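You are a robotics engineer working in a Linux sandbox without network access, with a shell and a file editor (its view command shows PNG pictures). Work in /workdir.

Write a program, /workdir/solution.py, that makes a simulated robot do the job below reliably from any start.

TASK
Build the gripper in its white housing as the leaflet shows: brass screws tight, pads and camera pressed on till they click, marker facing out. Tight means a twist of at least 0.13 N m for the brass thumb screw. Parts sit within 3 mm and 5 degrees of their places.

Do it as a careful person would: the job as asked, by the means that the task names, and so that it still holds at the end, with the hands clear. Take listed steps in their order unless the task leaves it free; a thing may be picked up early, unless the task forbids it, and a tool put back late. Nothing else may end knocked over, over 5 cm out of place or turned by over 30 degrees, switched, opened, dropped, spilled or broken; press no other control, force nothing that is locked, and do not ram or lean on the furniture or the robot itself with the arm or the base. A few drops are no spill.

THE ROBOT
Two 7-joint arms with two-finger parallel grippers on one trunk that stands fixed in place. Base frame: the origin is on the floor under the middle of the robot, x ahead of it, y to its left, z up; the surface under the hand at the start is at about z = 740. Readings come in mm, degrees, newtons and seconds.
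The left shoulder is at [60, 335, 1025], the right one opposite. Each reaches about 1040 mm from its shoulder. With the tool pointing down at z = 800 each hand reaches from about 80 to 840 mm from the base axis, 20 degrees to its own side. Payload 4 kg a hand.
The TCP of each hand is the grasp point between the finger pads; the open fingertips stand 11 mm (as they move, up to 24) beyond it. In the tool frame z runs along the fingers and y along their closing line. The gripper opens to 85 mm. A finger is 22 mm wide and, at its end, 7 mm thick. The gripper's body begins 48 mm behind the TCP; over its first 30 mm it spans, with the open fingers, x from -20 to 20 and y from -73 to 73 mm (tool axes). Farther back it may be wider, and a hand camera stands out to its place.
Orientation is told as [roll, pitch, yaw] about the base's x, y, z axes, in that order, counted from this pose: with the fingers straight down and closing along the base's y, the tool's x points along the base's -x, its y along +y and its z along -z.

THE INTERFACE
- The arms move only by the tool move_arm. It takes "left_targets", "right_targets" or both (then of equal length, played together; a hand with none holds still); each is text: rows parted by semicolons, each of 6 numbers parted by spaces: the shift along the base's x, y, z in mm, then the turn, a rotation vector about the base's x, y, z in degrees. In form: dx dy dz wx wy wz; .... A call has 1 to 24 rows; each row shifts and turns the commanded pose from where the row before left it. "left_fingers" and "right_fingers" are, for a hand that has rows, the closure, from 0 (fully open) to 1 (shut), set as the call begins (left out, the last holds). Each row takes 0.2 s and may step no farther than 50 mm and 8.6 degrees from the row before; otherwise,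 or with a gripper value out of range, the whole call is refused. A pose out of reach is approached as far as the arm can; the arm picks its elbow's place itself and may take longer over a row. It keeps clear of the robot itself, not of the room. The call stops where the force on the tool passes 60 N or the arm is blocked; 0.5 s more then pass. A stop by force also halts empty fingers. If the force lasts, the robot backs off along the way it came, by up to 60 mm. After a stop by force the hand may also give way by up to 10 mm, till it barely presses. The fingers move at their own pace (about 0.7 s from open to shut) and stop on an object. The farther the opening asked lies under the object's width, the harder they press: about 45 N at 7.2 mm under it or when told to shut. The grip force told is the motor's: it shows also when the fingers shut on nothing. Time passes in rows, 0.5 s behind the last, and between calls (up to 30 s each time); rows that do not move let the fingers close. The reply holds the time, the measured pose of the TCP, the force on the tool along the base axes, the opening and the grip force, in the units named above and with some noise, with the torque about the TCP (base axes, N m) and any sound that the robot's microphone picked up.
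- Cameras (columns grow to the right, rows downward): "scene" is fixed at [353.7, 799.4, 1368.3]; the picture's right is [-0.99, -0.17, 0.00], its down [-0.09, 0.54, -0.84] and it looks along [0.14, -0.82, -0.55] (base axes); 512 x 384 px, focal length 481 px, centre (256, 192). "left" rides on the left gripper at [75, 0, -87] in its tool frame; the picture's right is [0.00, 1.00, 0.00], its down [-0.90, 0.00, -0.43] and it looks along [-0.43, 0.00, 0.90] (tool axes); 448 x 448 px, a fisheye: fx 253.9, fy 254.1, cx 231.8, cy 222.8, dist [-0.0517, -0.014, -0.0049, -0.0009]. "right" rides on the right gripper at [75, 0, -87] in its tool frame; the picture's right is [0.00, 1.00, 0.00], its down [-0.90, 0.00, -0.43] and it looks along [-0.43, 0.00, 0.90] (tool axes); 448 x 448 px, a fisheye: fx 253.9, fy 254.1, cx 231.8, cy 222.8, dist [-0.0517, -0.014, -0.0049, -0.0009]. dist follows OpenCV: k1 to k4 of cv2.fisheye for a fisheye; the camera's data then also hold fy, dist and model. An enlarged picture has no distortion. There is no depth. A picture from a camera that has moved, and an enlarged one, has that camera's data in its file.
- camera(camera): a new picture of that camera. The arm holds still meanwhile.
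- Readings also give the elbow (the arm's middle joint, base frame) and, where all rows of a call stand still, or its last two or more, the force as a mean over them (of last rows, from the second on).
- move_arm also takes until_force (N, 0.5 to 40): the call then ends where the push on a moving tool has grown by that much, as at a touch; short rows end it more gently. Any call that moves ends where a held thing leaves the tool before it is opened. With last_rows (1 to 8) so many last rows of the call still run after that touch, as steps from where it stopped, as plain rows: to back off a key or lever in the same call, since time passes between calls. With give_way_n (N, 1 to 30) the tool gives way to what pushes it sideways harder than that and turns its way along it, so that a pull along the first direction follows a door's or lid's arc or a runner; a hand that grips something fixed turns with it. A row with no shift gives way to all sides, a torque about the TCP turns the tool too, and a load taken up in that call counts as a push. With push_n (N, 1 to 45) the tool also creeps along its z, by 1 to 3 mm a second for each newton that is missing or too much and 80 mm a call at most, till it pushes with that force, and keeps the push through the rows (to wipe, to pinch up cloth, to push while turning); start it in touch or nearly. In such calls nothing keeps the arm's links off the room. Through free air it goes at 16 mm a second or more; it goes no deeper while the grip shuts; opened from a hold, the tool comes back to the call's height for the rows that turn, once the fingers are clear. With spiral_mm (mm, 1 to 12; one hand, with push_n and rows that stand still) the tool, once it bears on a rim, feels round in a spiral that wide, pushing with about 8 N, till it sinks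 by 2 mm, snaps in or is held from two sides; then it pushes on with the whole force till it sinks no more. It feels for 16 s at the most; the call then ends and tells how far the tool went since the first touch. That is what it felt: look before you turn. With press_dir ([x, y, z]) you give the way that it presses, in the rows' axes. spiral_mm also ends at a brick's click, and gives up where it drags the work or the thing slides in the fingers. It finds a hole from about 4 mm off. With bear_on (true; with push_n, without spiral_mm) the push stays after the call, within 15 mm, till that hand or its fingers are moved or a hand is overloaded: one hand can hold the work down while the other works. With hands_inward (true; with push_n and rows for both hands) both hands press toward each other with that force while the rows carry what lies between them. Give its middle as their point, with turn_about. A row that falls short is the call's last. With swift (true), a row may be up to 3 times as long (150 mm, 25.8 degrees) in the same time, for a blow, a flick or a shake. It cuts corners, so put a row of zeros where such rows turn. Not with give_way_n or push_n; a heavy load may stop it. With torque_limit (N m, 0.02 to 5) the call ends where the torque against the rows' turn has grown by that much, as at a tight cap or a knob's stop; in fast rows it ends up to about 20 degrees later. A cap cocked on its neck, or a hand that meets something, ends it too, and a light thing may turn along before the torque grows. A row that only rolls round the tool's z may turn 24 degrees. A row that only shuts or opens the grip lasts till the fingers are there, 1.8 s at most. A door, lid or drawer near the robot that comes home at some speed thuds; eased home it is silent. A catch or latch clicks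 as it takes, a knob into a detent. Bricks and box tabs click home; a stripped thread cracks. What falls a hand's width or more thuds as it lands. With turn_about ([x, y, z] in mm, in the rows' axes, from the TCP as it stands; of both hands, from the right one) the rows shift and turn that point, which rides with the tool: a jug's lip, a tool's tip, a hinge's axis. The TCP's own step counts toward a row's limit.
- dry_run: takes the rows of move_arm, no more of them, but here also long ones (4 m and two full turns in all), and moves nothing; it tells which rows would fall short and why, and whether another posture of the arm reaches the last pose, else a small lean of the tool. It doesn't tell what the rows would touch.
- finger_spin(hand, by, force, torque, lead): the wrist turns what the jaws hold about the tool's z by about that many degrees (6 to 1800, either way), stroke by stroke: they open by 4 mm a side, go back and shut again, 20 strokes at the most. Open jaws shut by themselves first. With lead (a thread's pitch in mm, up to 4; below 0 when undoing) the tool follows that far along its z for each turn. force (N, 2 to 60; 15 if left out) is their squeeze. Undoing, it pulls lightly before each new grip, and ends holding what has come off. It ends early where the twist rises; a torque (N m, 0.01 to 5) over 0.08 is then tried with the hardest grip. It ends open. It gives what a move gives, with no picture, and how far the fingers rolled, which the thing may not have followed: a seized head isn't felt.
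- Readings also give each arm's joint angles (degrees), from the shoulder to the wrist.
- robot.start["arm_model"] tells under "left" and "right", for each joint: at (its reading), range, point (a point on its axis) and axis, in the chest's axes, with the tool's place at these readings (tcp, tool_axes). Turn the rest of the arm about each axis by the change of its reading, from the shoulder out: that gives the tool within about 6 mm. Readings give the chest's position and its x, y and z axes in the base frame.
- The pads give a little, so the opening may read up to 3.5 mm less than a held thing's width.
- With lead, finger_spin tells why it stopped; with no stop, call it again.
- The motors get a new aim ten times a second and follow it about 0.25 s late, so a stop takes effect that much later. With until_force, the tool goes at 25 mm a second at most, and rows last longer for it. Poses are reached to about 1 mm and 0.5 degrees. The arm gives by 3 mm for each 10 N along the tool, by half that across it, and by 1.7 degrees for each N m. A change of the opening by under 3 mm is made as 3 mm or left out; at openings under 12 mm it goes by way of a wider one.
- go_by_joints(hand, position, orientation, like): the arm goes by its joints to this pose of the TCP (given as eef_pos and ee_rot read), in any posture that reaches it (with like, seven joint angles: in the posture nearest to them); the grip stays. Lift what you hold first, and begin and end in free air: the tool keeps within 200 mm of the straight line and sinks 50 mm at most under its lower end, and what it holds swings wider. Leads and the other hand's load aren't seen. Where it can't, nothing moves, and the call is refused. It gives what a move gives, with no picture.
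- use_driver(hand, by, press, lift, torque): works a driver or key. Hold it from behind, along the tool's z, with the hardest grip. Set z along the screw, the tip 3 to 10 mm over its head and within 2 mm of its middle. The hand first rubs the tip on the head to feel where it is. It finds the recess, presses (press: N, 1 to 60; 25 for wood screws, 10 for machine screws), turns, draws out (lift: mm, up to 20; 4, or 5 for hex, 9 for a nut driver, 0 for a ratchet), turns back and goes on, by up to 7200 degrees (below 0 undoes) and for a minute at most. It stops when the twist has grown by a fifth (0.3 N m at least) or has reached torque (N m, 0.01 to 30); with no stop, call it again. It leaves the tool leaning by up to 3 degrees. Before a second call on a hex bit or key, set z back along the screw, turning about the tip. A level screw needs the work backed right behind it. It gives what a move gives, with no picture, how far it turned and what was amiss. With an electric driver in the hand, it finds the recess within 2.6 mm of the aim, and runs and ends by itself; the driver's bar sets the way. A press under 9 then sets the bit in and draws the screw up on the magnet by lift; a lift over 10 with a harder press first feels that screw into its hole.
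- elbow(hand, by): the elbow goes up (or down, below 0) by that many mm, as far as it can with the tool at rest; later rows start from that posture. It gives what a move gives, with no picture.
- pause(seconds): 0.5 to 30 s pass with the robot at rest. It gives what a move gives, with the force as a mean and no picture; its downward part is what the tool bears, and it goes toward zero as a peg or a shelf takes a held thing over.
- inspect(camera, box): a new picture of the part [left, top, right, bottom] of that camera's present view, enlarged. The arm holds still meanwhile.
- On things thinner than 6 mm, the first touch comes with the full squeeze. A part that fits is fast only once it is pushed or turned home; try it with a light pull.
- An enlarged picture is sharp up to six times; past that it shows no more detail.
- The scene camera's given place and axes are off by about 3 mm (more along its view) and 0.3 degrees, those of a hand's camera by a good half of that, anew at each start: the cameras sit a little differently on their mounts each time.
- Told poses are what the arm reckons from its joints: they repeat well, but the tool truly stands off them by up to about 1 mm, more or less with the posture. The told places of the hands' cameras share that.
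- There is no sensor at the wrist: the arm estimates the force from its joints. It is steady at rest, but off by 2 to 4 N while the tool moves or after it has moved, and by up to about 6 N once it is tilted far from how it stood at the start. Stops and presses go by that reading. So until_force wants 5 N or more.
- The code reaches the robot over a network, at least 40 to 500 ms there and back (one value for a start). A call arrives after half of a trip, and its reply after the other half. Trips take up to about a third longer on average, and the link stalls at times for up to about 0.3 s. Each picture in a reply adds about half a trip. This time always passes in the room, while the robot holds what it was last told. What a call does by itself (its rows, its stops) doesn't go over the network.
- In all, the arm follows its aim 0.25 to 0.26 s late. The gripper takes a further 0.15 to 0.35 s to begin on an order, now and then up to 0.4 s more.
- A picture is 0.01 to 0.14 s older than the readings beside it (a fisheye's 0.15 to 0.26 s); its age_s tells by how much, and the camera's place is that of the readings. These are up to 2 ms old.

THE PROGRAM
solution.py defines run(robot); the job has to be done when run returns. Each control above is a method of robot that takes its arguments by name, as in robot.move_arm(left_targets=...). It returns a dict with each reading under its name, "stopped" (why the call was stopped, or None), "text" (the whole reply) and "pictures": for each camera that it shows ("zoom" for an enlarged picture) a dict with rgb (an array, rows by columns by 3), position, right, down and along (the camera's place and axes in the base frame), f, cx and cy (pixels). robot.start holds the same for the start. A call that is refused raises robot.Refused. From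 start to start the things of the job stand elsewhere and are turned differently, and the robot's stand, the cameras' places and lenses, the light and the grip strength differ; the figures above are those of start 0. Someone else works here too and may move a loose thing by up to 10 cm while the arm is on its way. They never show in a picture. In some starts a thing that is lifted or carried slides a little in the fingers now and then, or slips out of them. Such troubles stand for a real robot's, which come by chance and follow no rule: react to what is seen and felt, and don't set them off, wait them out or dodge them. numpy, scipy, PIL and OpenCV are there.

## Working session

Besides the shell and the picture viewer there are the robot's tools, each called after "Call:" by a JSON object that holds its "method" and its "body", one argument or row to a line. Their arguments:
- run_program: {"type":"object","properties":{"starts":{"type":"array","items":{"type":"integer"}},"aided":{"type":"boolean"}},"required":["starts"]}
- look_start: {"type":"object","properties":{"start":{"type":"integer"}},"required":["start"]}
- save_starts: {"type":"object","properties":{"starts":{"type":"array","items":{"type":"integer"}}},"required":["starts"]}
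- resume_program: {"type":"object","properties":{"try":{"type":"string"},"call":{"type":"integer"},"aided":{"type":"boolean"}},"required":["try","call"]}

Start 0 reads:
clock: 0.0
left_eef_pos: [437.2, 143.2, 1051.9]
left_ee_rot: [-0.1, 0.0, 0.1]
left_force: [0.0, 0.0, 0.0]
left_wrist_torque: [0.0, 0.0, 0.0]
left_opening: 85.1
left_finger_force: 0.0
left_joint angles: [-1.4, 19.9, -39.0, 85.9, 12.6, 78.6, 141.5]
left_elbow: [198.9, 339.9, 1422.0]
right_eef_pos: [509.9, -187.1, 1022.0]
right_ee_rot: [-0.1, 0.1, 0.0]
right_force: [0.0, 0.0, 0.0]
right_wrist_torque: [0.0, 0.0, 0.0]
right_opening: 85.1
right_finger_force: 0.1
right_joint angles: [-10.7, 30.7, -47.2, 79.8, 22.4, 79.1, 143.4]
right_elbow: [265.9, -376.0, 1389.1]
chest position: [0.2, -0.2, 1025.0]
chest axes: [[1.0, 0.0, 0.0], [0.0, 1.0, 0.0], [0.0, 0.0, 1.0]]
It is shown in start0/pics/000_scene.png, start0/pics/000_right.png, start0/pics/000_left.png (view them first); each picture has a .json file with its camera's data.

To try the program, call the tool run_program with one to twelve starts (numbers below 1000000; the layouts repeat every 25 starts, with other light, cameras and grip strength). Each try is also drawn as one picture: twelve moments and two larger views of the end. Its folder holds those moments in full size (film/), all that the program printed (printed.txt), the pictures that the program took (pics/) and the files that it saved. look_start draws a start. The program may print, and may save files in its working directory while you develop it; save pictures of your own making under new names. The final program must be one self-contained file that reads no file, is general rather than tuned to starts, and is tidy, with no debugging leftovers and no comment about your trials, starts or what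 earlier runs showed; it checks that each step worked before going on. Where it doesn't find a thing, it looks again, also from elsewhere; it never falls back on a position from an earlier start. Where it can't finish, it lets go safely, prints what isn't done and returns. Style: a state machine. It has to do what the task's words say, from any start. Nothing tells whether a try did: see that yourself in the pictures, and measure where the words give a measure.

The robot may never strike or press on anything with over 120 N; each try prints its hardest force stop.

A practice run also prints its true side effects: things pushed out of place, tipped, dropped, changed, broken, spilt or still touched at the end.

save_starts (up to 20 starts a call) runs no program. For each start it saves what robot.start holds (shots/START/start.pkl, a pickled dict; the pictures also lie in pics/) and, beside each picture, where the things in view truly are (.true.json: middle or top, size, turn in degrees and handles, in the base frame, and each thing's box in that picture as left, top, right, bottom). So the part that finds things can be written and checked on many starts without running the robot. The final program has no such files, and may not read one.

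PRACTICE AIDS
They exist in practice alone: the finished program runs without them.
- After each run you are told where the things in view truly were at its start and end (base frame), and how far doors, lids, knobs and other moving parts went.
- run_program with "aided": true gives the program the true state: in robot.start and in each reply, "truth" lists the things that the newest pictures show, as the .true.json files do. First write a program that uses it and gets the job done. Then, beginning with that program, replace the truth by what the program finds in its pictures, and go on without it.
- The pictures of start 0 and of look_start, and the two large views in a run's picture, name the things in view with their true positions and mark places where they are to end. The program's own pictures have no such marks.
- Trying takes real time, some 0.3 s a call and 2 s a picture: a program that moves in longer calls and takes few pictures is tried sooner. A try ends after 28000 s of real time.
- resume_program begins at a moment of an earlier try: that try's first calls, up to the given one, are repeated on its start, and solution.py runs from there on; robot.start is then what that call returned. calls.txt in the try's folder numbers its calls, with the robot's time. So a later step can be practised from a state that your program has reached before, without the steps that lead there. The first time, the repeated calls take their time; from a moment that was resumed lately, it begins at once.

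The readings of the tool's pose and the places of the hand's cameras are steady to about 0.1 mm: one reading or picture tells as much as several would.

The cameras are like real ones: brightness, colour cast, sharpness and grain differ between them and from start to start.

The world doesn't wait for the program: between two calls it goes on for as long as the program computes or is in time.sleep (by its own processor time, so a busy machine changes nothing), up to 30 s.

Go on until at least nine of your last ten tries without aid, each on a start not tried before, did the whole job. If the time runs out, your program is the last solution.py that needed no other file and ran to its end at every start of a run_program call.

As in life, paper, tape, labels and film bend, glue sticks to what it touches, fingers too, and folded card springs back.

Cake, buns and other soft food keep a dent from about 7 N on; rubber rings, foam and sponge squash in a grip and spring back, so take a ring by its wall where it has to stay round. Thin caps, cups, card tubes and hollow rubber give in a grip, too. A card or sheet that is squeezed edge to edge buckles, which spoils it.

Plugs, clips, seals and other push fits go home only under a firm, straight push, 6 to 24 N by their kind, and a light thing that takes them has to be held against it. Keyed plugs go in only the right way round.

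```bash
cd /workdir; ls -laR . | head -60; nproc; free -g; python3 -V; pip list 2>/dev/null | head -80
```

```text
.:
total 16
drwxr-xr-x  4 agent agent 4096 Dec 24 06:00 .
drwxr-xr-x 22 root  root  4096 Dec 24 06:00 ..
drwxr-xr-x  2 agent agent 4096 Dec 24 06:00 pics
drwxr-xr-x  3 agent agent 4096 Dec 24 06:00 start0

./pics:
total 8
drwxr-xr-x 2 agent agent 4096 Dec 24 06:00 .
drwxr-xr-x 4 agent agent 4096 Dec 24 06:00 ..

./start0:
total 12
drwxr-xr-x 3 agent agent 4096 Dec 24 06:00 .
drwxr-xr-x 4 agent agent 4096 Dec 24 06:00 ..
drwxr-xr-x 2 agent agent 4096 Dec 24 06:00 pics

./start0/pics:
total 908
drwxr-xr-x 2 agent agent   4096 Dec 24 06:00 .
drwxr-xr-x 3 agent agent   4096 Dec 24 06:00 ..
-rw-r--r-- 1 agent agent    271 Jan  1  1970 000_left.json
-rw-r--r-- 1 agent agent 267326 Jan  1  1970 000_left.png
-rw-r--r-- 1 agent agent    273 Jan  1  1970 000_right.json
-rw-r--r-- 1 agent agent 313149 Jan  1  1970 000_right.png
-rw-r--r-- 1 agent agent    197 Jan  1  1970 000_scene.json
-rw-r--r-- 1 agent agent 322588 Jan  1  1970 000_scene.png
2
               total        used        free      shared  buff/cache   available
Mem:               3           0           3           0           0           3
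Swap:              0           0           0
Python 3.13.15
```

View /workdir/start0/pics/000_scene.png

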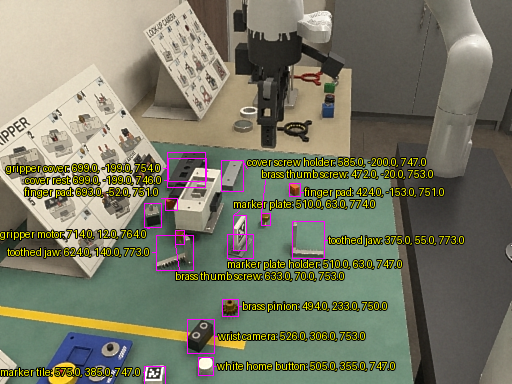

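View /workdir/start0/pics/000_right.png

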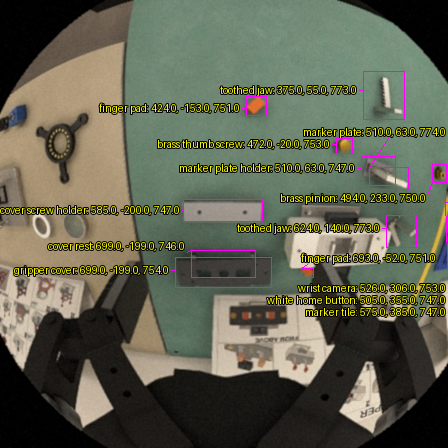

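View /workdir/start0/pics/000_left.png

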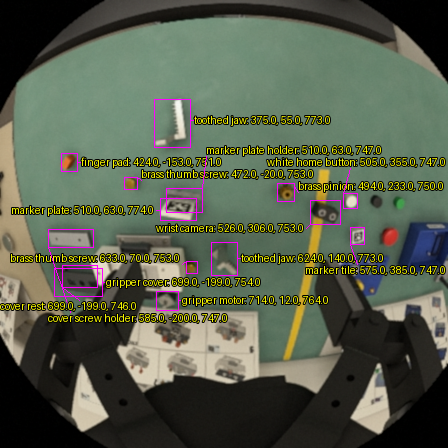

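Call:
{"method": "save_starts", "body": {
  "starts": [0,1,2,3,4,5,6,7,8,9,10,11]
}}

```text
shots/0: start.pkl, pics/000_scene.true.json, pics/000_right.true.json, pics/000_left.true.json
shots/1: start.pkl, pics/000_scene.true.json, pics/000_right.true.json, pics/000_left.true.json
shots/2: start.pkl, pics/000_scene.true.json, pics/000_right.true.json, pics/000_left.true.json
shots/3: start.pkl, pics/000_scene.true.json, pics/000_right.true.json, pics/000_left.true.json
shots/4: start.pkl, pics/000_scene.true.json, pics/000_right.true.json, pics/000_left.true.json
shots/5: start.pkl, pics/000_scene.true.json, pics/000_right.true.json, pics/000_left.true.json
shots/6: start.pkl, pics/000_scene.true.json, pics/000_right.true.json, pics/000_left.true.json
shots/7: start.pkl, pics/000_scene.true.json, pics/000_right.true.json, pics/000_left.true.json
shots/8: start.pkl, pics/000_scene.true.json, pics/000_right.true.json, pics/000_left.true.json
shots/9: start.pkl, pics/000_scene.true.json, pics/000_right.true.json, pics/000_left.true.json
shots/10: start.pkl, pics/000_scene.true.json, pics/000_right.true.json, pics/000_left.true.json
shots/11: start.pkl, pics/000_scene.true.json, pics/000_right.true.json, pics/000_left.true.json
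```

```bash
cd /workdir; cat start0/pics/*.json; python3 -c "
import numpy, scipy, PIL, cv2
print(numpy.__version__, scipy.__version__, PIL.__version__, cv2.__version__)
import pkgutil
print([m.name for m in pkgutil.iter_modules() if 'site-packages' in str(m.module_finder)])
"; which gcc g++ cc
```

```text
{"position": [362.4, 144.1, 1139.1], "right": [-0.0017, 1.0, -0.0006], "down": [0.9023, 0.0018, 0.4311], "along": [0.4311, 0.0002, -0.9023], "f": 253.9, "cx": 231.8, "cy": 222.8, "fy": 254.1, "dist": [-0.0517, -0.014, -0.0049, -0.0009], "model": "fisheye", "age_s": 0.23}{"position": [435.7, -186.7, 1108.2], "right": [-0.001, 1.0, -0.0008], "down": [0.9031, 0.0012, 0.4293], "along": [0.4293, -0.0003, -0.9031], "f": 253.9, "cx": 231.8, "cy": 222.8, "fy": 254.1, "dist": [-0.0517, -0.014, -0.0049, -0.0009], "model": "fisheye", "age_s": 0.245}{"position": [353.7, 799.4, 1368.3], "right": [-0.9854, -0.1702, 0.0], "down": [-0.0932, 0.5396, -0.8367], "along": [0.1424, -0.8245, -0.5476], "f": 481.4, "cx": 256.0, "cy": 192.0, "age_s": 0.044}2.3.5 1.16.1 12.3.0 4.12.0
['OpenGL', 'PIL', 'absl', 'etils', 'fsspec', 'glfw', 'importlib_resources', 'mujoco', 'numpy', 'scipy', 'typing_extensions', 'zipp']which: no gcc in (/usr/local/sbin:/usr/local/bin:/usr/sbin:/usr/bin:/sbin:/bin)
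which: no g++ in (/usr/local/sbin:/usr/local/bin:/usr/sbin:/usr/bin:/sbin:/bin)
which: no cc in (/usr/local/sbin:/usr/local/bin:/usr/sbin:/usr/bin:/sbin:/bin)
```

```bash
cd /workdir; ls -R shots/0; for c in scene right left; do echo $c; python3 -c "
import json
d=json.load(open('shots/0/pics/000_$c.true.json'))
if isinstance(d,list):
  for x in d: print(x)
else:
  for k,v in d.items():
    if isinstance(v,list):
      print(k)
      for x in v: print('  ',x)
    else: print(k,v)
"; done; python3 -c "
import pickle
d=pickle.load(open('shots/0/start.pkl','rb'))
for k,v in d.items():
  if k!='pictures': print(k,':',v)
"
```

```text
shots/0:
pics
start.pkl

shots/0/pics:
000_left.json
000_left.png
000_left.true.json
000_right.json
000_right.png
000_right.true.json
000_scene.json
000_scene.png
000_scene.true.json
scene
time_s 0.0
things
   {'name': 'gripper motor', 'centre': [714.0, 12.0, 764.0], 'size': [28.0, 28.0, 49.0], 'yaw': -60.0, 'tilt': 0, 'foot_top_z': [740.0, 789.0], 'box': [144, 203, 161, 227]}
   {'name': 'brass pinion', 'centre': [494.0, 233.0, 750.0], 'size': [28.0, 28.0, 21.0], 'yaw': -41.0, 'tilt': 0, 'foot_top_z': [740.0, 761.0], 'box': [222, 299, 238, 316]}
   {'name': 'toothed jaw', 'centre': [624.0, 140.0, 773.0], 'size': [62.0, 33.0, 66.0], 'yaw': -140.0, 'tilt': 0, 'foot_top_z': [740.0, 806.0], 'box': [156, 235, 193, 270]}
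   {'name': 'toothed jaw', 'centre': [375.0, 55.0, 773.0], 'size': [62.0, 33.0, 66.0], 'yaw': 6.0, 'tilt': 0, 'foot_top_z': [740.0, 806.0], 'box': [292, 221, 324, 258]}
   {'name': 'gripper cover', 'centre': [699.0, -199.0, 754.0], 'size': [164.0, 58.0, 5.0], 'yaw': -88.0, 'tilt': 0, 'foot_top_z': [752.0, 757.0], 'box': [167, 152, 205, 187]}
   {'name': 'marker plate', 'centre': [510.0, 63.0, 774.0], 'size': [46.0, 8.0, 60.0], 'yaw': -101.0, 'tilt': 0, 'foot_top_z': [744.0, 804.0], 'box': [233, 215, 246, 250]}
   {'name': 'finger pad', 'centre': [424.0, -153.0, 751.0], 'size': [15.0, 23.0, 22.0], 'yaw': 45.0, 'tilt': 0, 'foot_top_z': [740.0, 762.0], 'box': [289, 183, 300, 196]}
   {'name': 'finger pad', 'centre': [693.0, -52.0, 751.0], 'size': [15.0, 23.0, 22.0], 'yaw': -46.0, 'tilt': 0, 'foot_top_z': [740.0, 762.0], 'box': [165, 198, 177, 210]}
   {'name': 'brass thumb screw', 'centre': [472.0, -20.0, 753.0], 'size': [18.0, 18.0, 26.0], 'yaw': 54.0, 'tilt': 0, 'foot_top_z': [740.0, 766.0], 'box': [261, 213, 270, 225]}
   {'name': 'brass thumb screw', 'centre': [633.0, 70.0, 753.0], 'size': [18.0, 18.0, 26.0], 'yaw': -56.0, 'tilt': 0, 'foot_top_z': [740.0, 766.0], 'box': [175, 230, 184, 244]}
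   {'name': 'wrist camera', 'centre': [526.0, 306.0, 753.0], 'size': [42.0, 22.0, 26.0], 'yaw': -108.0, 'tilt': 0, 'foot_top_z': [740.0, 766.0], 'box': [187, 319, 214, 353]}
   {'name': 'cover screw holder', 'centre': [585.0, -200.0, 747.0], 'size': [120.0, 32.0, 14.0], 'yaw': -90.0, 'tilt': 0, 'foot_top_z': [740.0, 754.0], 'box': [221, 160, 243, 191]}
   {'name': 'marker plate holder', 'centre': [510.0, 63.0, 747.0], 'size': [60.0, 32.0, 14.0], 'yaw': -101.0, 'tilt': 0, 'foot_top_z': [740.0, 754.0], 'box': [227, 234, 253, 258]}
   {'name': 'cover rest', 'centre': [699.0, -199.0, 746.0], 'size': [108.0, 70.0, 12.0], 'yaw': -88.0, 'tilt': 0, 'foot_top_z': [740.0, 752.0], 'box': [168, 158, 206, 181]}
   {'name': 'white home button', 'centre': [505.0, 355.0, 747.0], 'size': [22.0, 22.0, 15.0], 'yaw': -90.0, 'tilt': 0, 'foot_top_z': [740.0, 755.0], 'box': [198, 357, 213, 375]}
   {'name': 'marker tile', 'centre': [575.0, 385.0, 747.0], 'size': [26.0, 26.0, 15.0], 'yaw': -78.0, 'tilt': 0, 'foot_top_z': [740.0, 755.0], 'box': [144, 366, 165, 384]}
right
time_s 0.0
things
   {'name': 'gripper motor', 'centre': [714.0, 12.0, 764.0], 'size': [28.0, 28.0, 49.0], 'yaw': -60.0, 'tilt': 0, 'foot_top_z': [740.0, 789.0]}
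   {'name': 'brass pinion', 'centre': [494.0, 233.0, 750.0], 'size': [28.0, 28.0, 21.0], 'yaw': -41.0, 'tilt': 0, 'foot_top_z': [740.0, 761.0], 'box': [432, 164, 446, 182]}
   {'name': 'toothed jaw', 'centre': [624.0, 140.0, 773.0], 'size': [62.0, 33.0, 66.0], 'yaw': -140.0, 'tilt': 0, 'foot_top_z': [740.0, 806.0], 'box': [386, 215, 416, 247]}
   {'name': 'toothed jaw', 'centre': [375.0, 55.0, 773.0], 'size': [62.0, 33.0, 66.0], 'yaw': 6.0, 'tilt': 0, 'foot_top_z': [740.0, 806.0], 'box': [363, 71, 404, 119]}
   {'name': 'gripper cover', 'centre': [699.0, -199.0, 754.0], 'size': [164.0, 58.0, 5.0], 'yaw': -88.0, 'tilt': 0, 'foot_top_z': [752.0, 757.0], 'box': [175, 257, 271, 287]}
   {'name': 'marker plate', 'centre': [510.0, 63.0, 774.0], 'size': [46.0, 8.0, 60.0], 'yaw': -101.0, 'tilt': 0, 'foot_top_z': [744.0, 804.0], 'box': [369, 167, 408, 189]}
   {'name': 'finger pad', 'centre': [424.0, -153.0, 751.0], 'size': [15.0, 23.0, 22.0], 'yaw': 45.0, 'tilt': 0, 'foot_top_z': [740.0, 762.0], 'box': [246, 96, 266, 115]}
   {'name': 'finger pad', 'centre': [693.0, -52.0, 751.0], 'size': [15.0, 23.0, 22.0], 'yaw': -46.0, 'tilt': 0, 'foot_top_z': [740.0, 762.0], 'box': [301, 268, 313, 277]}
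   {'name': 'brass thumb screw', 'centre': [472.0, -20.0, 753.0], 'size': [18.0, 18.0, 26.0], 'yaw': 54.0, 'tilt': 0, 'foot_top_z': [740.0, 766.0], 'box': [336, 138, 352, 153]}
   {'name': 'brass thumb screw', 'centre': [633.0, 70.0, 753.0], 'size': [18.0, 18.0, 26.0], 'yaw': -56.0, 'tilt': 0, 'foot_top_z': [740.0, 766.0]}
   {'name': 'wrist camera', 'centre': [526.0, 306.0, 753.0], 'size': [42.0, 22.0, 26.0], 'yaw': -108.0, 'tilt': 0, 'foot_top_z': [740.0, 766.0], 'box': [445, 182, 462, 202]}
   {'name': 'cover screw holder', 'centre': [585.0, -200.0, 747.0], 'size': [120.0, 32.0, 14.0], 'yaw': -90.0, 'tilt': 0, 'foot_top_z': [740.0, 754.0], 'box': [183, 199, 262, 221]}
   {'name': 'marker plate holder', 'centre': [510.0, 63.0, 747.0], 'size': [60.0, 32.0, 14.0], 'yaw': -101.0, 'tilt': 0, 'foot_top_z': [740.0, 754.0], 'box': [361, 156, 395, 185]}
   {'name': 'cover rest', 'centre': [699.0, -199.0, 746.0], 'size': [108.0, 70.0, 12.0], 'yaw': -88.0, 'tilt': 0, 'foot_top_z': [740.0, 752.0], 'box': [191, 250, 255, 277]}
   {'name': 'white home button', 'centre': [505.0, 355.0, 747.0], 'size': [22.0, 22.0, 15.0], 'yaw': -90.0, 'tilt': 0, 'foot_top_z': [740.0, 755.0], 'box': [459, 178, 467, 191]}
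   {'name': 'marker tile', 'centre': [575.0, 385.0, 747.0], 'size': [26.0, 26.0, 15.0], 'yaw': -78.0, 'tilt': 0, 'foot_top_z': [740.0, 755.0], 'box': [458, 205, 467, 219]}
left
time_s 0.0
things
   {'name': 'gripper motor', 'centre': [714.0, 12.0, 764.0], 'size': [28.0, 28.0, 49.0], 'yaw': -60.0, 'tilt': 0, 'foot_top_z': [740.0, 789.0], 'box': [156, 291, 178, 310]}
   {'name': 'brass pinion', 'centre': [494.0, 233.0, 750.0], 'size': [28.0, 28.0, 21.0], 'yaw': -41.0, 'tilt': 0, 'foot_top_z': [740.0, 761.0], 'box': [277, 183, 294, 201]}
   {'name': 'toothed jaw', 'centre': [624.0, 140.0, 773.0], 'size': [62.0, 33.0, 66.0], 'yaw': -140.0, 'tilt': 0, 'foot_top_z': [740.0, 806.0], 'box': [211, 242, 237, 275]}
   {'name': 'toothed jaw', 'centre': [375.0, 55.0, 773.0], 'size': [62.0, 33.0, 66.0], 'yaw': 6.0, 'tilt': 0, 'foot_top_z': [740.0, 806.0], 'box': [154, 99, 190, 147]}
   {'name': 'gripper cover', 'centre': [699.0, -199.0, 754.0], 'size': [164.0, 58.0, 5.0], 'yaw': -88.0, 'tilt': 0, 'foot_top_z': [752.0, 757.0], 'box': [54, 268, 102, 296]}
   {'name': 'marker plate', 'centre': [510.0, 63.0, 774.0], 'size': [46.0, 8.0, 60.0], 'yaw': -101.0, 'tilt': 0, 'foot_top_z': [744.0, 804.0], 'box': [160, 198, 196, 220]}
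   {'name': 'finger pad', 'centre': [424.0, -153.0, 751.0], 'size': [15.0, 23.0, 22.0], 'yaw': 45.0, 'tilt': 0, 'foot_top_z': [740.0, 762.0], 'box': [61, 153, 77, 171]}
   {'name': 'finger pad', 'centre': [693.0, -52.0, 751.0], 'size': [15.0, 23.0, 22.0], 'yaw': -46.0, 'tilt': 0, 'foot_top_z': [740.0, 762.0]}
   {'name': 'brass thumb screw', 'centre': [472.0, -20.0, 753.0], 'size': [18.0, 18.0, 26.0], 'yaw': 54.0, 'tilt': 0, 'foot_top_z': [740.0, 766.0], 'box': [124, 177, 137, 189]}
   {'name': 'brass thumb screw', 'centre': [633.0, 70.0, 753.0], 'size': [18.0, 18.0, 26.0], 'yaw': -56.0, 'tilt': 0, 'foot_top_z': [740.0, 766.0], 'box': [186, 261, 197, 273]}
   {'name': 'wrist camera', 'centre': [526.0, 306.0, 753.0], 'size': [42.0, 22.0, 26.0], 'yaw': -108.0, 'tilt': 0, 'foot_top_z': [740.0, 766.0], 'box': [310, 200, 340, 224]}
   {'name': 'cover screw holder', 'centre': [585.0, -200.0, 747.0], 'size': [120.0, 32.0, 14.0], 'yaw': -90.0, 'tilt': 0, 'foot_top_z': [740.0, 754.0], 'box': [48, 229, 93, 247]}
   {'name': 'marker plate holder', 'centre': [510.0, 63.0, 747.0], 'size': [60.0, 32.0, 14.0], 'yaw': -101.0, 'tilt': 0, 'foot_top_z': [740.0, 754.0], 'box': [166, 188, 202, 212]}
   {'name': 'cover rest', 'centre': [699.0, -199.0, 746.0], 'size': [108.0, 70.0, 12.0], 'yaw': -88.0, 'tilt': 0, 'foot_top_z': [740.0, 752.0], 'box': [62, 265, 97, 287]}
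   {'name': 'white home button', 'centre': [505.0, 355.0, 747.0], 'size': [22.0, 22.0, 15.0], 'yaw': -90.0, 'tilt': 0, 'foot_top_z': [740.0, 755.0], 'box': [343, 193, 357, 208]}
   {'name': 'marker tile', 'centre': [575.0, 385.0, 747.0], 'size': [26.0, 26.0, 15.0], 'yaw': -78.0, 'tilt': 0, 'foot_top_z': [740.0, 755.0], 'box': [350, 227, 364, 244]}
stopped : None
text : clock: 0.0
left_eef_pos: [437.2, 143.2, 1051.9]
left_ee_rot: [-0.1, 0.0, 0.1]
left_force: [0.0, 0.0, 0.0]
left_wrist_torque: [0.0, 0.0, 0.0]
left_opening: 85.1
left_finger_force: 0.0
left_joint angles: [-1.4, 19.9, -39.0, 85.9, 12.6, 78.6, 141.5]
left_elbow: [198.9, 339.9, 1422.0]
right_eef_pos: [509.9, -187.1, 1022.0]
right_ee_rot: [-0.1, 0.1, 0.0]
right_force: [0.0, 0.0, 0.0]
right_wrist_torque: [0.0, 0.0, 0.0]
right_opening: 85.1
right_finger_force: 0.1
right_joint angles: [-10.7, 30.7, -47.2, 79.8, 22.4, 79.1, 143.4]
right_elbow: [265.9, -376.0, 1389.1]
chest position: [0.2, -0.2, 1025.0]
chest axes: [[1.0, 0.0, 0.0], [0.0, 1.0, 0.0], [0.0, 0.0, 1.0]]
clock : 0.0
left_eef_pos : [437.2, 143.2, 1051.9]
left_ee_rot : [-0.1, 0.0, 0.1]
left_force : [0.0, 0.0, 0.0]
left_wrist_torque : [0.0, 0.0, 0.0]
left_opening : 85.1
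left_finger_force : 0.0
left_joint angles : [-1.4, 19.9, -39.0, 85.9, 12.6, 78.6, 141.5]
left_elbow : [198.9, 339.9, 1422.0]
right_eef_pos : [509.9, -187.1, 1022.0]
right_ee_rot : [-0.1, 0.1, 0.0]
right_force : [0.0, 0.0, 0.0]
right_wrist_torque : [0.0, 0.0, 0.0]
right_opening : 85.1
right_finger_force : 0.1
right_joint angles : [-10.7, 30.7, -47.2, 79.8, 22.4, 79.1, 143.4]
right_elbow : [265.9, -376.0, 1389.1]
chest position : [0.2, -0.2, 1025.0]
chest axes : [[1.0, 0.0, 0.0], [0.0, 1.0, 0.0], [0.0, 0.0, 1.0]]
arm_model : {'left': {'at': [-1.4, 19.91, -38.99, 85.88, 12.59, 78.63, 141.55], 'range': [[-175.0, 175.0], [-126.0, 126.0], [-175.0, 175.0], [2.0, 145.0], [-175.0, 175.0], [-117.0, 117.0], [-175.0, 175.0]], 'point': [[60.0, 330.0, -128.4], [59.9, 335.4, 0.0], [131.3, 343.5, 197.8], [199.3, 340.2, 397.0], [355.8, 208.2, 357.4], [437.1, 143.6, 336.6], [437.1, 143.3, 169.1]], 'axis': [[0.0, 0.0, -1.0], [-0.0244, 0.9997, 0.0], [0.3404, 0.0083, 0.9403], [0.5724, 0.7915, -0.2142], [0.7685, -0.6089, -0.1964], [0.621, 0.7838, -0.0005], [0.0003, -0.0009, -1.0]], 'slides': [False, False, False, False, False, False, False], 'tcp': [437.1, 143.2, 27.1], 'tool_axes': [[-1.0, -0.0011, -0.0003], [-0.0011, 1.0, -0.0009], [0.0003, -0.0009, -1.0]]}, 'right': {'at': [-10.65, 30.75, -47.16, 79.8, 22.45, 79.15, 143.38], 'range': [[-175.0, 175.0], [-126.0, 126.0], [-175.0, 175.0], [2.0, 145.0], [-175.0, 175.0], [-117.0, 117.0], [-175.0, 175.0]], 'point': [[60.0, -330.0, -128.4], [59.0, -335.3, 0.0], [163.5, -361.4, 180.8], [266.1, -376.3, 364.0], [427.1, -249.1, 326.8], [510.4, -186.9, 306.7], [510.1, -186.9, 139.2]], 'axis': [[0.0, 0.0, 1.0], [0.1848, 0.9828, 0.0], [-0.5025, 0.0945, -0.8594], [-0.4937, 0.7847, 0.3749], [-0.7876, -0.5862, 0.19], [-0.5971, 0.8022, 0.0001], [0.0015, 0.001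, 1.0]], 'slides': [False, False, False, False, False, False, False], 'tcp': [509.9, -187.1, -2.8], 'tool_axes': [[-1.0, -0.0007, 0.0015], [-0.0007, 1.0, -0.001], [-0.0015, -0.001, -1.0]]}}
```

```bash
cd /workdir; mkdir -p my; python3 -c "
from PIL import Image
ims=[Image.open(f'shots/{i}/pics/000_scene.png') for i in range(12)]
W=Image.new('RGB',(512*3,384*4))
for i,im in enumerate(ims): W.paste(im,(512*(i%3),384*(i//3)))
W.save('my/scenes.png')
Image.open('shots/0/pics/000_scene.png').resize((1536,1152),Image.LANCZOS).save('my/s0.png')
"
```

```text
(no output)
```

View /workdir/my/scenes.png

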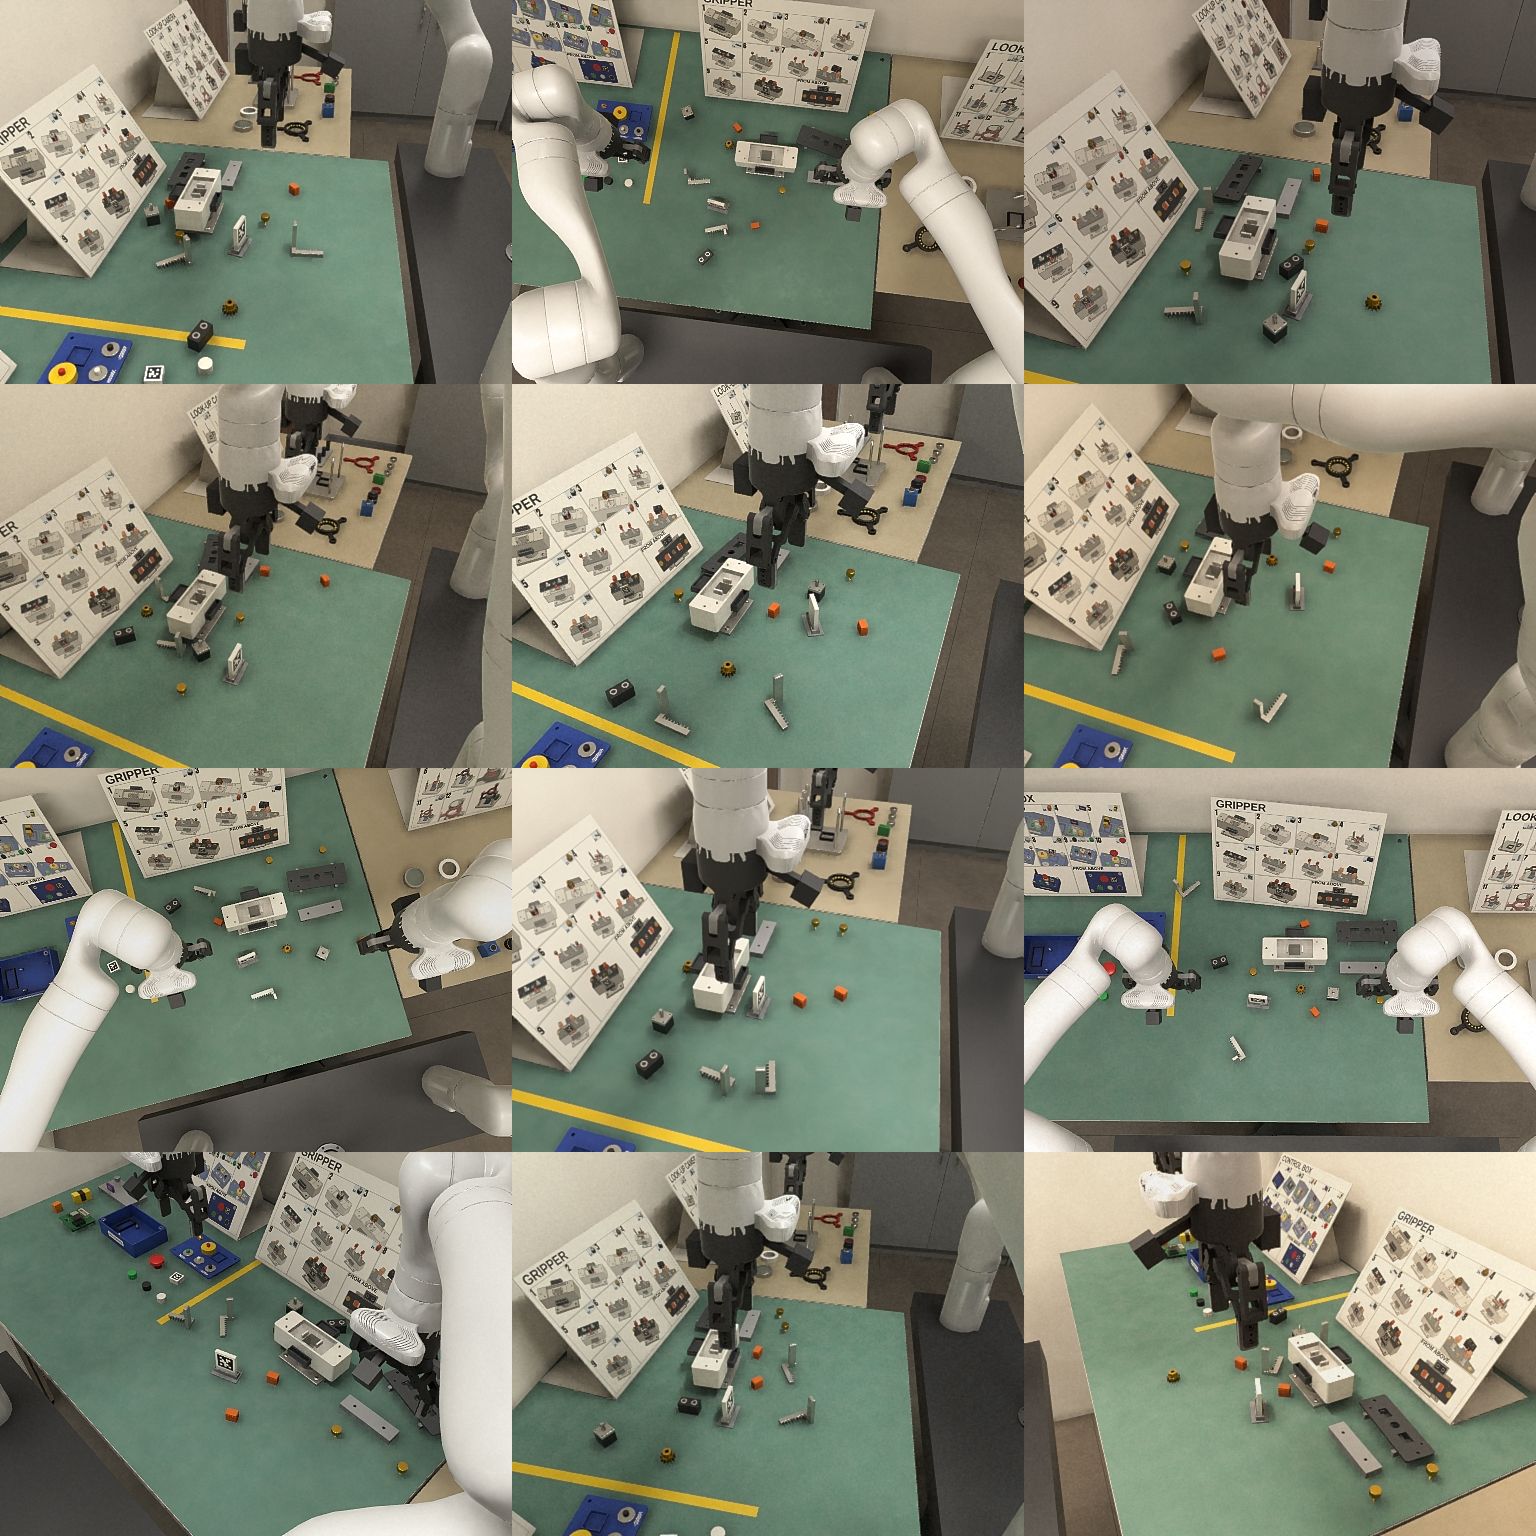

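```bash
cd /workdir; python3 -c "
import json,pickle
for s in range(12):
  seen={}
  for c in ['scene','left','right']:
    d=json.load(open(f'shots/{s}/pics/000_{c}.true.json'))
    for t in d['things']:
      seen[(t['name'],tuple(t['centre']))]=t
  st=pickle.load(open(f'shots/{s}/start.pkl','rb'))
  print('START',s, st['left_eef_pos'],st['left_ee_rot'],st['right_eef_pos'],st['right_ee_rot'],st['chest position'],st['pictures']['scene']['position'])
  if s<4:
    for k in sorted(seen): print('   ',k,seen[k]['size'],seen[k]['yaw'],seen[k]['tilt'])
  else:
    print('   ',[(k[0][:12],k[1],seen[k]['yaw']) for k in sorted(seen) if 'cover' in k[0] or 'holder' in k[0]])
"
```

```text
START 0 [437.2, 143.2, 1051.9] [-0.1, 0.0, 0.1] [509.9, -187.1, 1022.0] [-0.1, 0.1, 0.0] [0.2, -0.2, 1025.0] [ 353.7  799.4 1368.3]
    ('brass pinion', (494.0, 233.0, 750.0)) [28.0, 28.0, 21.0] -41.0 0
    ('brass thumb screw', (472.0, -20.0, 753.0)) [18.0, 18.0, 26.0] 54.0 0
    ('brass thumb screw', (633.0, 70.0, 753.0)) [18.0, 18.0, 26.0] -56.0 0
    ('cover rest', (699.0, -199.0, 746.0)) [108.0, 70.0, 12.0] -88.0 0
    ('cover screw holder', (585.0, -200.0, 747.0)) [120.0, 32.0, 14.0] -90.0 0
    ('finger pad', (424.0, -153.0, 751.0)) [15.0, 23.0, 22.0] 45.0 0
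    ('finger pad', (693.0, -52.0, 751.0)) [15.0, 23.0, 22.0] -46.0 0
    ('gripper cover', (699.0, -199.0, 754.0)) [164.0, 58.0, 5.0] -88.0 0
    ('gripper motor', (714.0, 12.0, 764.0)) [28.0, 28.0, 49.0] -60.0 0
    ('marker plate', (510.0, 63.0, 774.0)) [46.0, 8.0, 60.0] -101.0 0
    ('marker plate holder', (510.0, 63.0, 747.0)) [60.0, 32.0, 14.0] -101.0 0
    ('marker tile', (575.0, 385.0, 747.0)) [26.0, 26.0, 15.0] -78.0 0
    ('toothed jaw', (375.0, 55.0, 773.0)) [62.0, 33.0, 66.0] 6.0 0
    ('toothed jaw', (624.0, 140.0, 773.0)) [62.0, 33.0, 66.0] -140.0 0
    ('white home button', (505.0, 355.0, 747.0)) [22.0, 22.0, 15.0] -90.0 0
    ('wrist camera', (526.0, 306.0, 753.0)) [42.0, 22.0, 26.0] -108.0 0
START 1 [517.2, 330.0, 1018.8] [0.0, 0.0, 0.0] [521.2, -154.1, 1018.7] [0.0, 0.0, 0.0] [-0.2, 0.1, 1024.8] [ 328.4  -12.3 1848.4]
    ('black grip button', (505.0, 465.0, 747.0)) [22.0, 22.0, 15.0] -90.0 0
    ('brass pinion', (651.0, 142.0, 750.0)) [28.0, 28.0, 21.0] 107.0 0
    ('brass thumb screw', (535.0, -24.0, 753.0)) [18.0, 18.0, 26.0] 145.0 0
    ('brass thumb screw', (787.0, -253.0, 753.0)) [18.0, 18.0, 26.0] -177.0 0
    ('cover rest', (686.0, -131.0, 746.0)) [108.0, 70.0, 12.0] -104.0 0
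    ('cover screw holder', (585.0, -150.0, 747.0)) [120.0, 32.0, 14.0] -90.0 0
    ('finger pad', (430.0, 38.0, 751.0)) [15.0, 23.0, 22.0] 18.0 0
    ('finger pad', (702.0, 125.0, 751.0)) [15.0, 23.0, 22.0] -40.0 0
    ('gripper cover', (686.0, -131.0, 754.0)) [164.0, 58.0, 5.0] -104.0 0
    ('gripper motor', (727.0, 273.0, 764.0)) [28.0, 28.0, 49.0] -151.0 0
    ('marker plate', (473.0, 147.0, 774.0)) [46.0, 8.0, 60.0] -100.0 0
    ('marker tile', (575.0, 435.0, 747.0)) [26.0, 26.0, 15.0] -78.0 0
    ('toothed jaw', (399.0, 140.0, 773.0)) [62.0, 33.0, 66.0] -71.0 0
    ('toothed jaw', (544.0, 213.0, 773.0)) [62.0, 33.0, 66.0] 101.0 0
    ('white home button', (505.0, 405.0, 747.0)) [22.0, 22.0, 15.0] -90.0 0
    ('wrist camera', (329.0, 161.0, 753.0)) [42.0, 22.0, 26.0] 140.0 0
START 2 [436.0, 146.8, 1071.7] [0.0, 0.0, 0.0] [501.3, -209.9, 1048.1] [0.0, 0.0, 0.0] [0.1, -0.1, 1024.9] [ 394.9  617.6 1424.7]
    ('black ring light', (469.0, -487.0, 747.0)) [135.0, 120.0, 14.0] -90.0 0
    ('brass pinion', (381.0, 38.0, 750.0)) [28.0, 28.0, 21.0] -151.0 0
    ('brass thumb screw', (511.0, -58.0, 753.0)) [18.0, 18.0, 26.0] 169.0 0
    ('brass thumb screw', (714.0, 50.0, 753.0)) [18.0, 18.0, 26.0] -41.0 0
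    ('cover rest', (705.0, -236.0, 746.0)) [108.0, 70.0, 12.0] -93.0 0
    ('cover screw holder', (585.0, -200.0, 747.0)) [120.0, 32.0, 14.0] -90.0 0
    ('finger pad', (499.0, -125.0, 751.0)) [15.0, 23.0, 22.0] 85.0 0
    ('finger pad', (542.0, -290.0, 751.0)) [15.0, 23.0, 22.0] 17.0 0
    ('gripper cover', (705.0, -236.0, 754.0)) [164.0, 58.0, 5.0] -93.0 0
    ('gripper motor', (527.0, 137.0, 764.0)) [28.0, 28.0, 49.0] -32.0 0
    ('marker plate', (504.0, 70.0, 774.0)) [46.0, 8.0, 60.0] -101.0 0
    ('marker plate holder', (504.0, 70.0, 747.0)) [60.0, 32.0, 14.0] -101.0 0
    ('toothed jaw', (682.0, 143.0, 773.0)) [62.0, 33.0, 66.0] -162.0 0
    ('toothed jaw', (733.0, -92.0, 773.0)) [62.0, 33.0, 66.0] -74.0 0
    ('white home button', (505.0, 355.0, 747.0)) [22.0, 22.0, 15.0] -90.0 0
    ('wrist camera', (532.0, -2.0, 753.0)) [42.0, 22.0, 26.0] 60.0 0
START 3 [420.8, 185.2, 1076.9] [0.0, 0.0, 0.0] [444.8, -117.0, 1076.8] [0.0, 0.0, 0.0] [0.1, 0.1, 1024.6] [ 219.8  639.2 1477. ]
    ('black grip button', (505.0, 465.0, 747.0)) [22.0, 22.0, 15.0] -90.0 0
    ('brass pinion', (736.0, 61.0, 750.0)) [28.0, 28.0, 21.0] 138.0 0
    ('brass thumb screw', (526.0, 4.0, 753.0)) [18.0, 18.0, 26.0] -112.0 0
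    ('brass thumb screw', (551.0, 220.0, 753.0)) [18.0, 18.0, 26.0] -83.0 0
    ('cover rest', (691.0, -190.0, 746.0)) [108.0, 70.0, 12.0] -71.0 0
    ('cover screw holder', (585.0, -150.0, 747.0)) [120.0, 32.0, 14.0] -90.0 0
    ('finger pad', (391.0, -199.0, 751.0)) [15.0, 23.0, 22.0] 44.0 0
    ('finger pad', (541.0, -175.0, 751.0)) [15.0, 23.0, 22.0] -81.0 0
    ('gripper cover', (691.0, -190.0, 754.0)) [164.0, 58.0, 5.0] -71.0 0
    ('gripper motor', (562.0, 122.0, 764.0)) [28.0, 28.0, 49.0] -36.0 0
    ('marker plate', (479.0, 132.0, 774.0)) [46.0, 8.0, 60.0] -89.0 0
    ('marker plate holder', (479.0, 132.0, 747.0)) [60.0, 32.0, 14.0] -89.0 0
    ('toothed jaw', (631.0, 135.0, 773.0)) [62.0, 33.0, 66.0] -168.0 0
    ('toothed jaw', (718.0, -20.0, 773.0)) [62.0, 33.0, 66.0] 72.0 0
    ('white home button', (505.0, 405.0, 747.0)) [22.0, 22.0, 15.0] -90.0 0
    ('wrist camera', (735.0, 146.0, 753.0)) [42.0, 22.0, 26.0] -136.0 0
START 4 [449.0, 99.6, 1093.4] [0.0, 0.0, 0.0] [439.0, -320.3, 1115.8] [0.0, 0.0, 0.0] [0.0, 0.0, 1024.7] [ 256.3  572.9 1464.5]
    [('cover screw ', (635.0, -300.0, 747.0), -90.0), ('gripper cove', (741.0, -296.0, 754.0), -96.0), ('marker plate', (489.0, -158.0, 747.0), -57.0)]
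START 5 [463.4, 283.4, 1064.0] [0.0, 0.0, 0.0] [440.1, -132.4, 1098.3] [0.0, 0.0, 0.0] [0.0, 0.1, 1024.8] [ 315.6  653.7 1588.5]
    [('cover screw ', (585.0, -50.0, 747.0), -90.0), ('gripper cove', (684.0, -79.0, 754.0), -97.0), ('marker plate', (443.0, 99.0, 747.0), -73.0)]
START 6 [498.6, 215.9, 1037.9] [0.0, 0.0, 0.0] [423.3, -179.8, 1108.6] [0.0, -0.1, 0.0] [-0.0, 0.1, 1024.8] [ 368.8   84.6 1811.7]
    [('cover screw ', (585.0, -150.0, 747.0), -90.0), ('gripper cove', (679.0, -165.0, 754.0), -95.0), ('marker plate', (504.0, 80.0, 747.0), -81.0)]
START 7 [502.7, 206.3, 1052.0] [0.0, 0.0, 0.0] [482.4, -252.0, 1038.4] [0.1, -0.1, -0.1] [0.0, 0.1, 1024.8] [ 351.9  640.8 1424. ]
    [('cover rest', (679.0, -194.0, 746.0), -83.0), ('cover screw ', (585.0, -200.0, 747.0), -90.0), ('gripper cove', (679.0, -194.0, 754.0), -83.0)]
START 8 [454.8, 298.1, 1032.2] [0.0, -0.1, 0.1] [433.9, -150.8, 1074.4] [-0.1, 0.0, -0.1] [0.2, -0.1, 1024.7] [ 183.4   68.9 2082.6]
    [('cover screw ', (585.0, -150.0, 747.0), -90.0), ('gripper cove', (687.0, -166.0, 754.0), -88.0), ('marker plate', (493.0, 122.0, 747.0), -97.0)]
START 9 [496.2, 221.8, 1036.0] [0.0, 0.0, 0.0] [464.5, -282.7, 1027.3] [0.0, 0.0, 0.0] [-0.1, -0.0, 1024.9] [  24.8 -471.2 1599.6]
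    [('cover screw ', (585.0, -200.0, 747.0), -90.0), ('gripper cove', (689.0, -241.0, 754.0), -109.0), ('marker plate', (466.0, 79.0, 747.0), -71.0)]
START 10 [497.6, 220.0, 1061.2] [0.0, 0.0, 0.1] [488.5, -238.7, 1058.4] [0.0, 0.0, 0.0] [-0.2, 0.2, 1024.9] [ 361.5  690.3 1400.3]
    [('cover screw ', (585.0, -200.0, 747.0), -90.0), ('gripper cove', (685.0, -235.0, 754.0), -93.0), ('marker plate', (556.0, 107.0, 747.0), -91.0)]
START 11 [473.2, 267.6, 1096.1] [0.1, -0.1, 0.1] [423.6, -179.4, 1073.5] [0.0, 0.0, 0.0] [0.1, -0.1, 1024.6] [ 272.3 -628.8 1352.2]
    [('cover screw ', (635.0, -150.0, 747.0), -90.0), ('gripper cove', (726.0, -140.0, 754.0), -95.0), ('marker plate', (528.0, 12.0, 747.0), -109.0)]
```

Call:
{"method": "look_start", "body": {
  "start": 0
}}

```text
clock: 0.0
left_eef_pos: [437.2, 143.2, 1051.9]
left_ee_rot: [-0.1, 0.0, 0.1]
left_force: [0.0, 0.0, 0.0]
left_wrist_torque: [0.0, 0.0, 0.0]
left_opening: 85.1
left_finger_force: 0.0
left_joint angles: [-1.4, 19.9, -39.0, 85.9, 12.6, 78.6, 141.5]
left_elbow: [198.9, 339.9, 1422.0]
right_eef_pos: [509.9, -187.1, 1022.0]
right_ee_rot: [-0.1, 0.1, 0.0]
right_force: [0.0, 0.0, 0.0]
right_wrist_torque: [0.0, 0.0, 0.0]
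right_opening: 85.1
right_finger_force: 0.1
right_joint angles: [-10.7, 30.7, -47.2, 79.8, 22.4, 79.1, 143.4]
right_elbow: [265.9, -376.0, 1389.1]
chest position: [0.2, -0.2, 1025.0]
chest axes: [[1.0, 0.0, 0.0], [0.0, 1.0, 0.0], [0.0, 0.0, 1.0]]
pictures: runs/002_start0/pics/000_scene.png, runs/002_start0/pics/000_right.png, runs/002_start0/pics/000_left.png
```

```bash
cd /workdir; cat > common.py <<'EOF'
import numpy as np, pickle, cv2
from scipy.spatial.transform import Rotation as Rot
R0=np.diag([-1.,1.,-1.])
def rot_of(rpy): return Rot.from_euler('xyz',rpy,degrees=True).as_matrix()@R0
def proj(pic,P):
    P=np.atleast_2d(P)-pic['position']
    x,y,z=P@pic['right'],P@pic['down'],P@pic['along']
    if pic.get('model')=='fisheye':
        r=np.hypot(x,y); th=np.arctan2(r,z); k=pic['dist']
        d=th*(1+k[0]*th**2+k[1]*th**4+k[2]*th**6+k[3]*th**8)/np.maximum(r,1e-9)
        return np.c_[pic['cx']+pic['f']*x*d,pic['cy']+pic['fy']*y*d]
    return np.c_[pic['cx']+pic['f']*x/z,pic['cy']+pic.get('fy',pic['f'])*y/z]
class Arm:
    def __init__(s,robot,side):
        s.r=robot; s.side=side; s.last=robot.start
        s.p=np.array(robot.start[side+'_eef_pos'],float); s.R=rot_of(robot.start[side+'_ee_rot'])
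    def go(s,p,rpy=None,f=None,**kw):
        p=np.array(p,float); R=s.R if rpy is None else rot_of(rpy)
        w=Rot.from_matrix(R@s.R.T).as_rotvec(degrees=True); d=p-s.p
        n=int(max(1,np.ceil(np.linalg.norm(d)/40),np.ceil(np.linalg.norm(w)/8)))
        while n>0:
            m=min(n,24); 
            row=' '.join('%.3f'%v for v in np.r_[d/n,w/n])
            a={s.side+'_targets':'; '.join([row]*m)}
            if f is not None: a[s.side+'_fingers']=f
            s.last=s.r.move_arm(**a,**kw); d=d*(n-m)/n; w=w*(n-m)/n; n-=m
        s.p=p; s.R=R
        return s.last
EOF
cat common.py > solution.py; cat >> solution.py <<'EOF'
def run(robot):
    L=Arm(robot,'left'); R=Arm(robot,'right')
    r=L.go([400,350,1050]); print(r['text']); print(r.keys(), r['pictures'].keys())
    r=R.go([640,0,1000],[0,-30,0]); print(r['text'])
    r=robot.camera(camera='right'); print(r['text'])
    for box in ([90,40,370,320],[100,80,230,210],[230,80,360,210],[100,190,230,320],[230,190,360,320]):
        r=robot.inspect(camera='right',box=box); z=r['pictures']['zoom']; print(r['text'],{k:v for k,v in z.items() if k!='rgb'},z['rgb'].shape)
EOF
```

```text
(no output)
```

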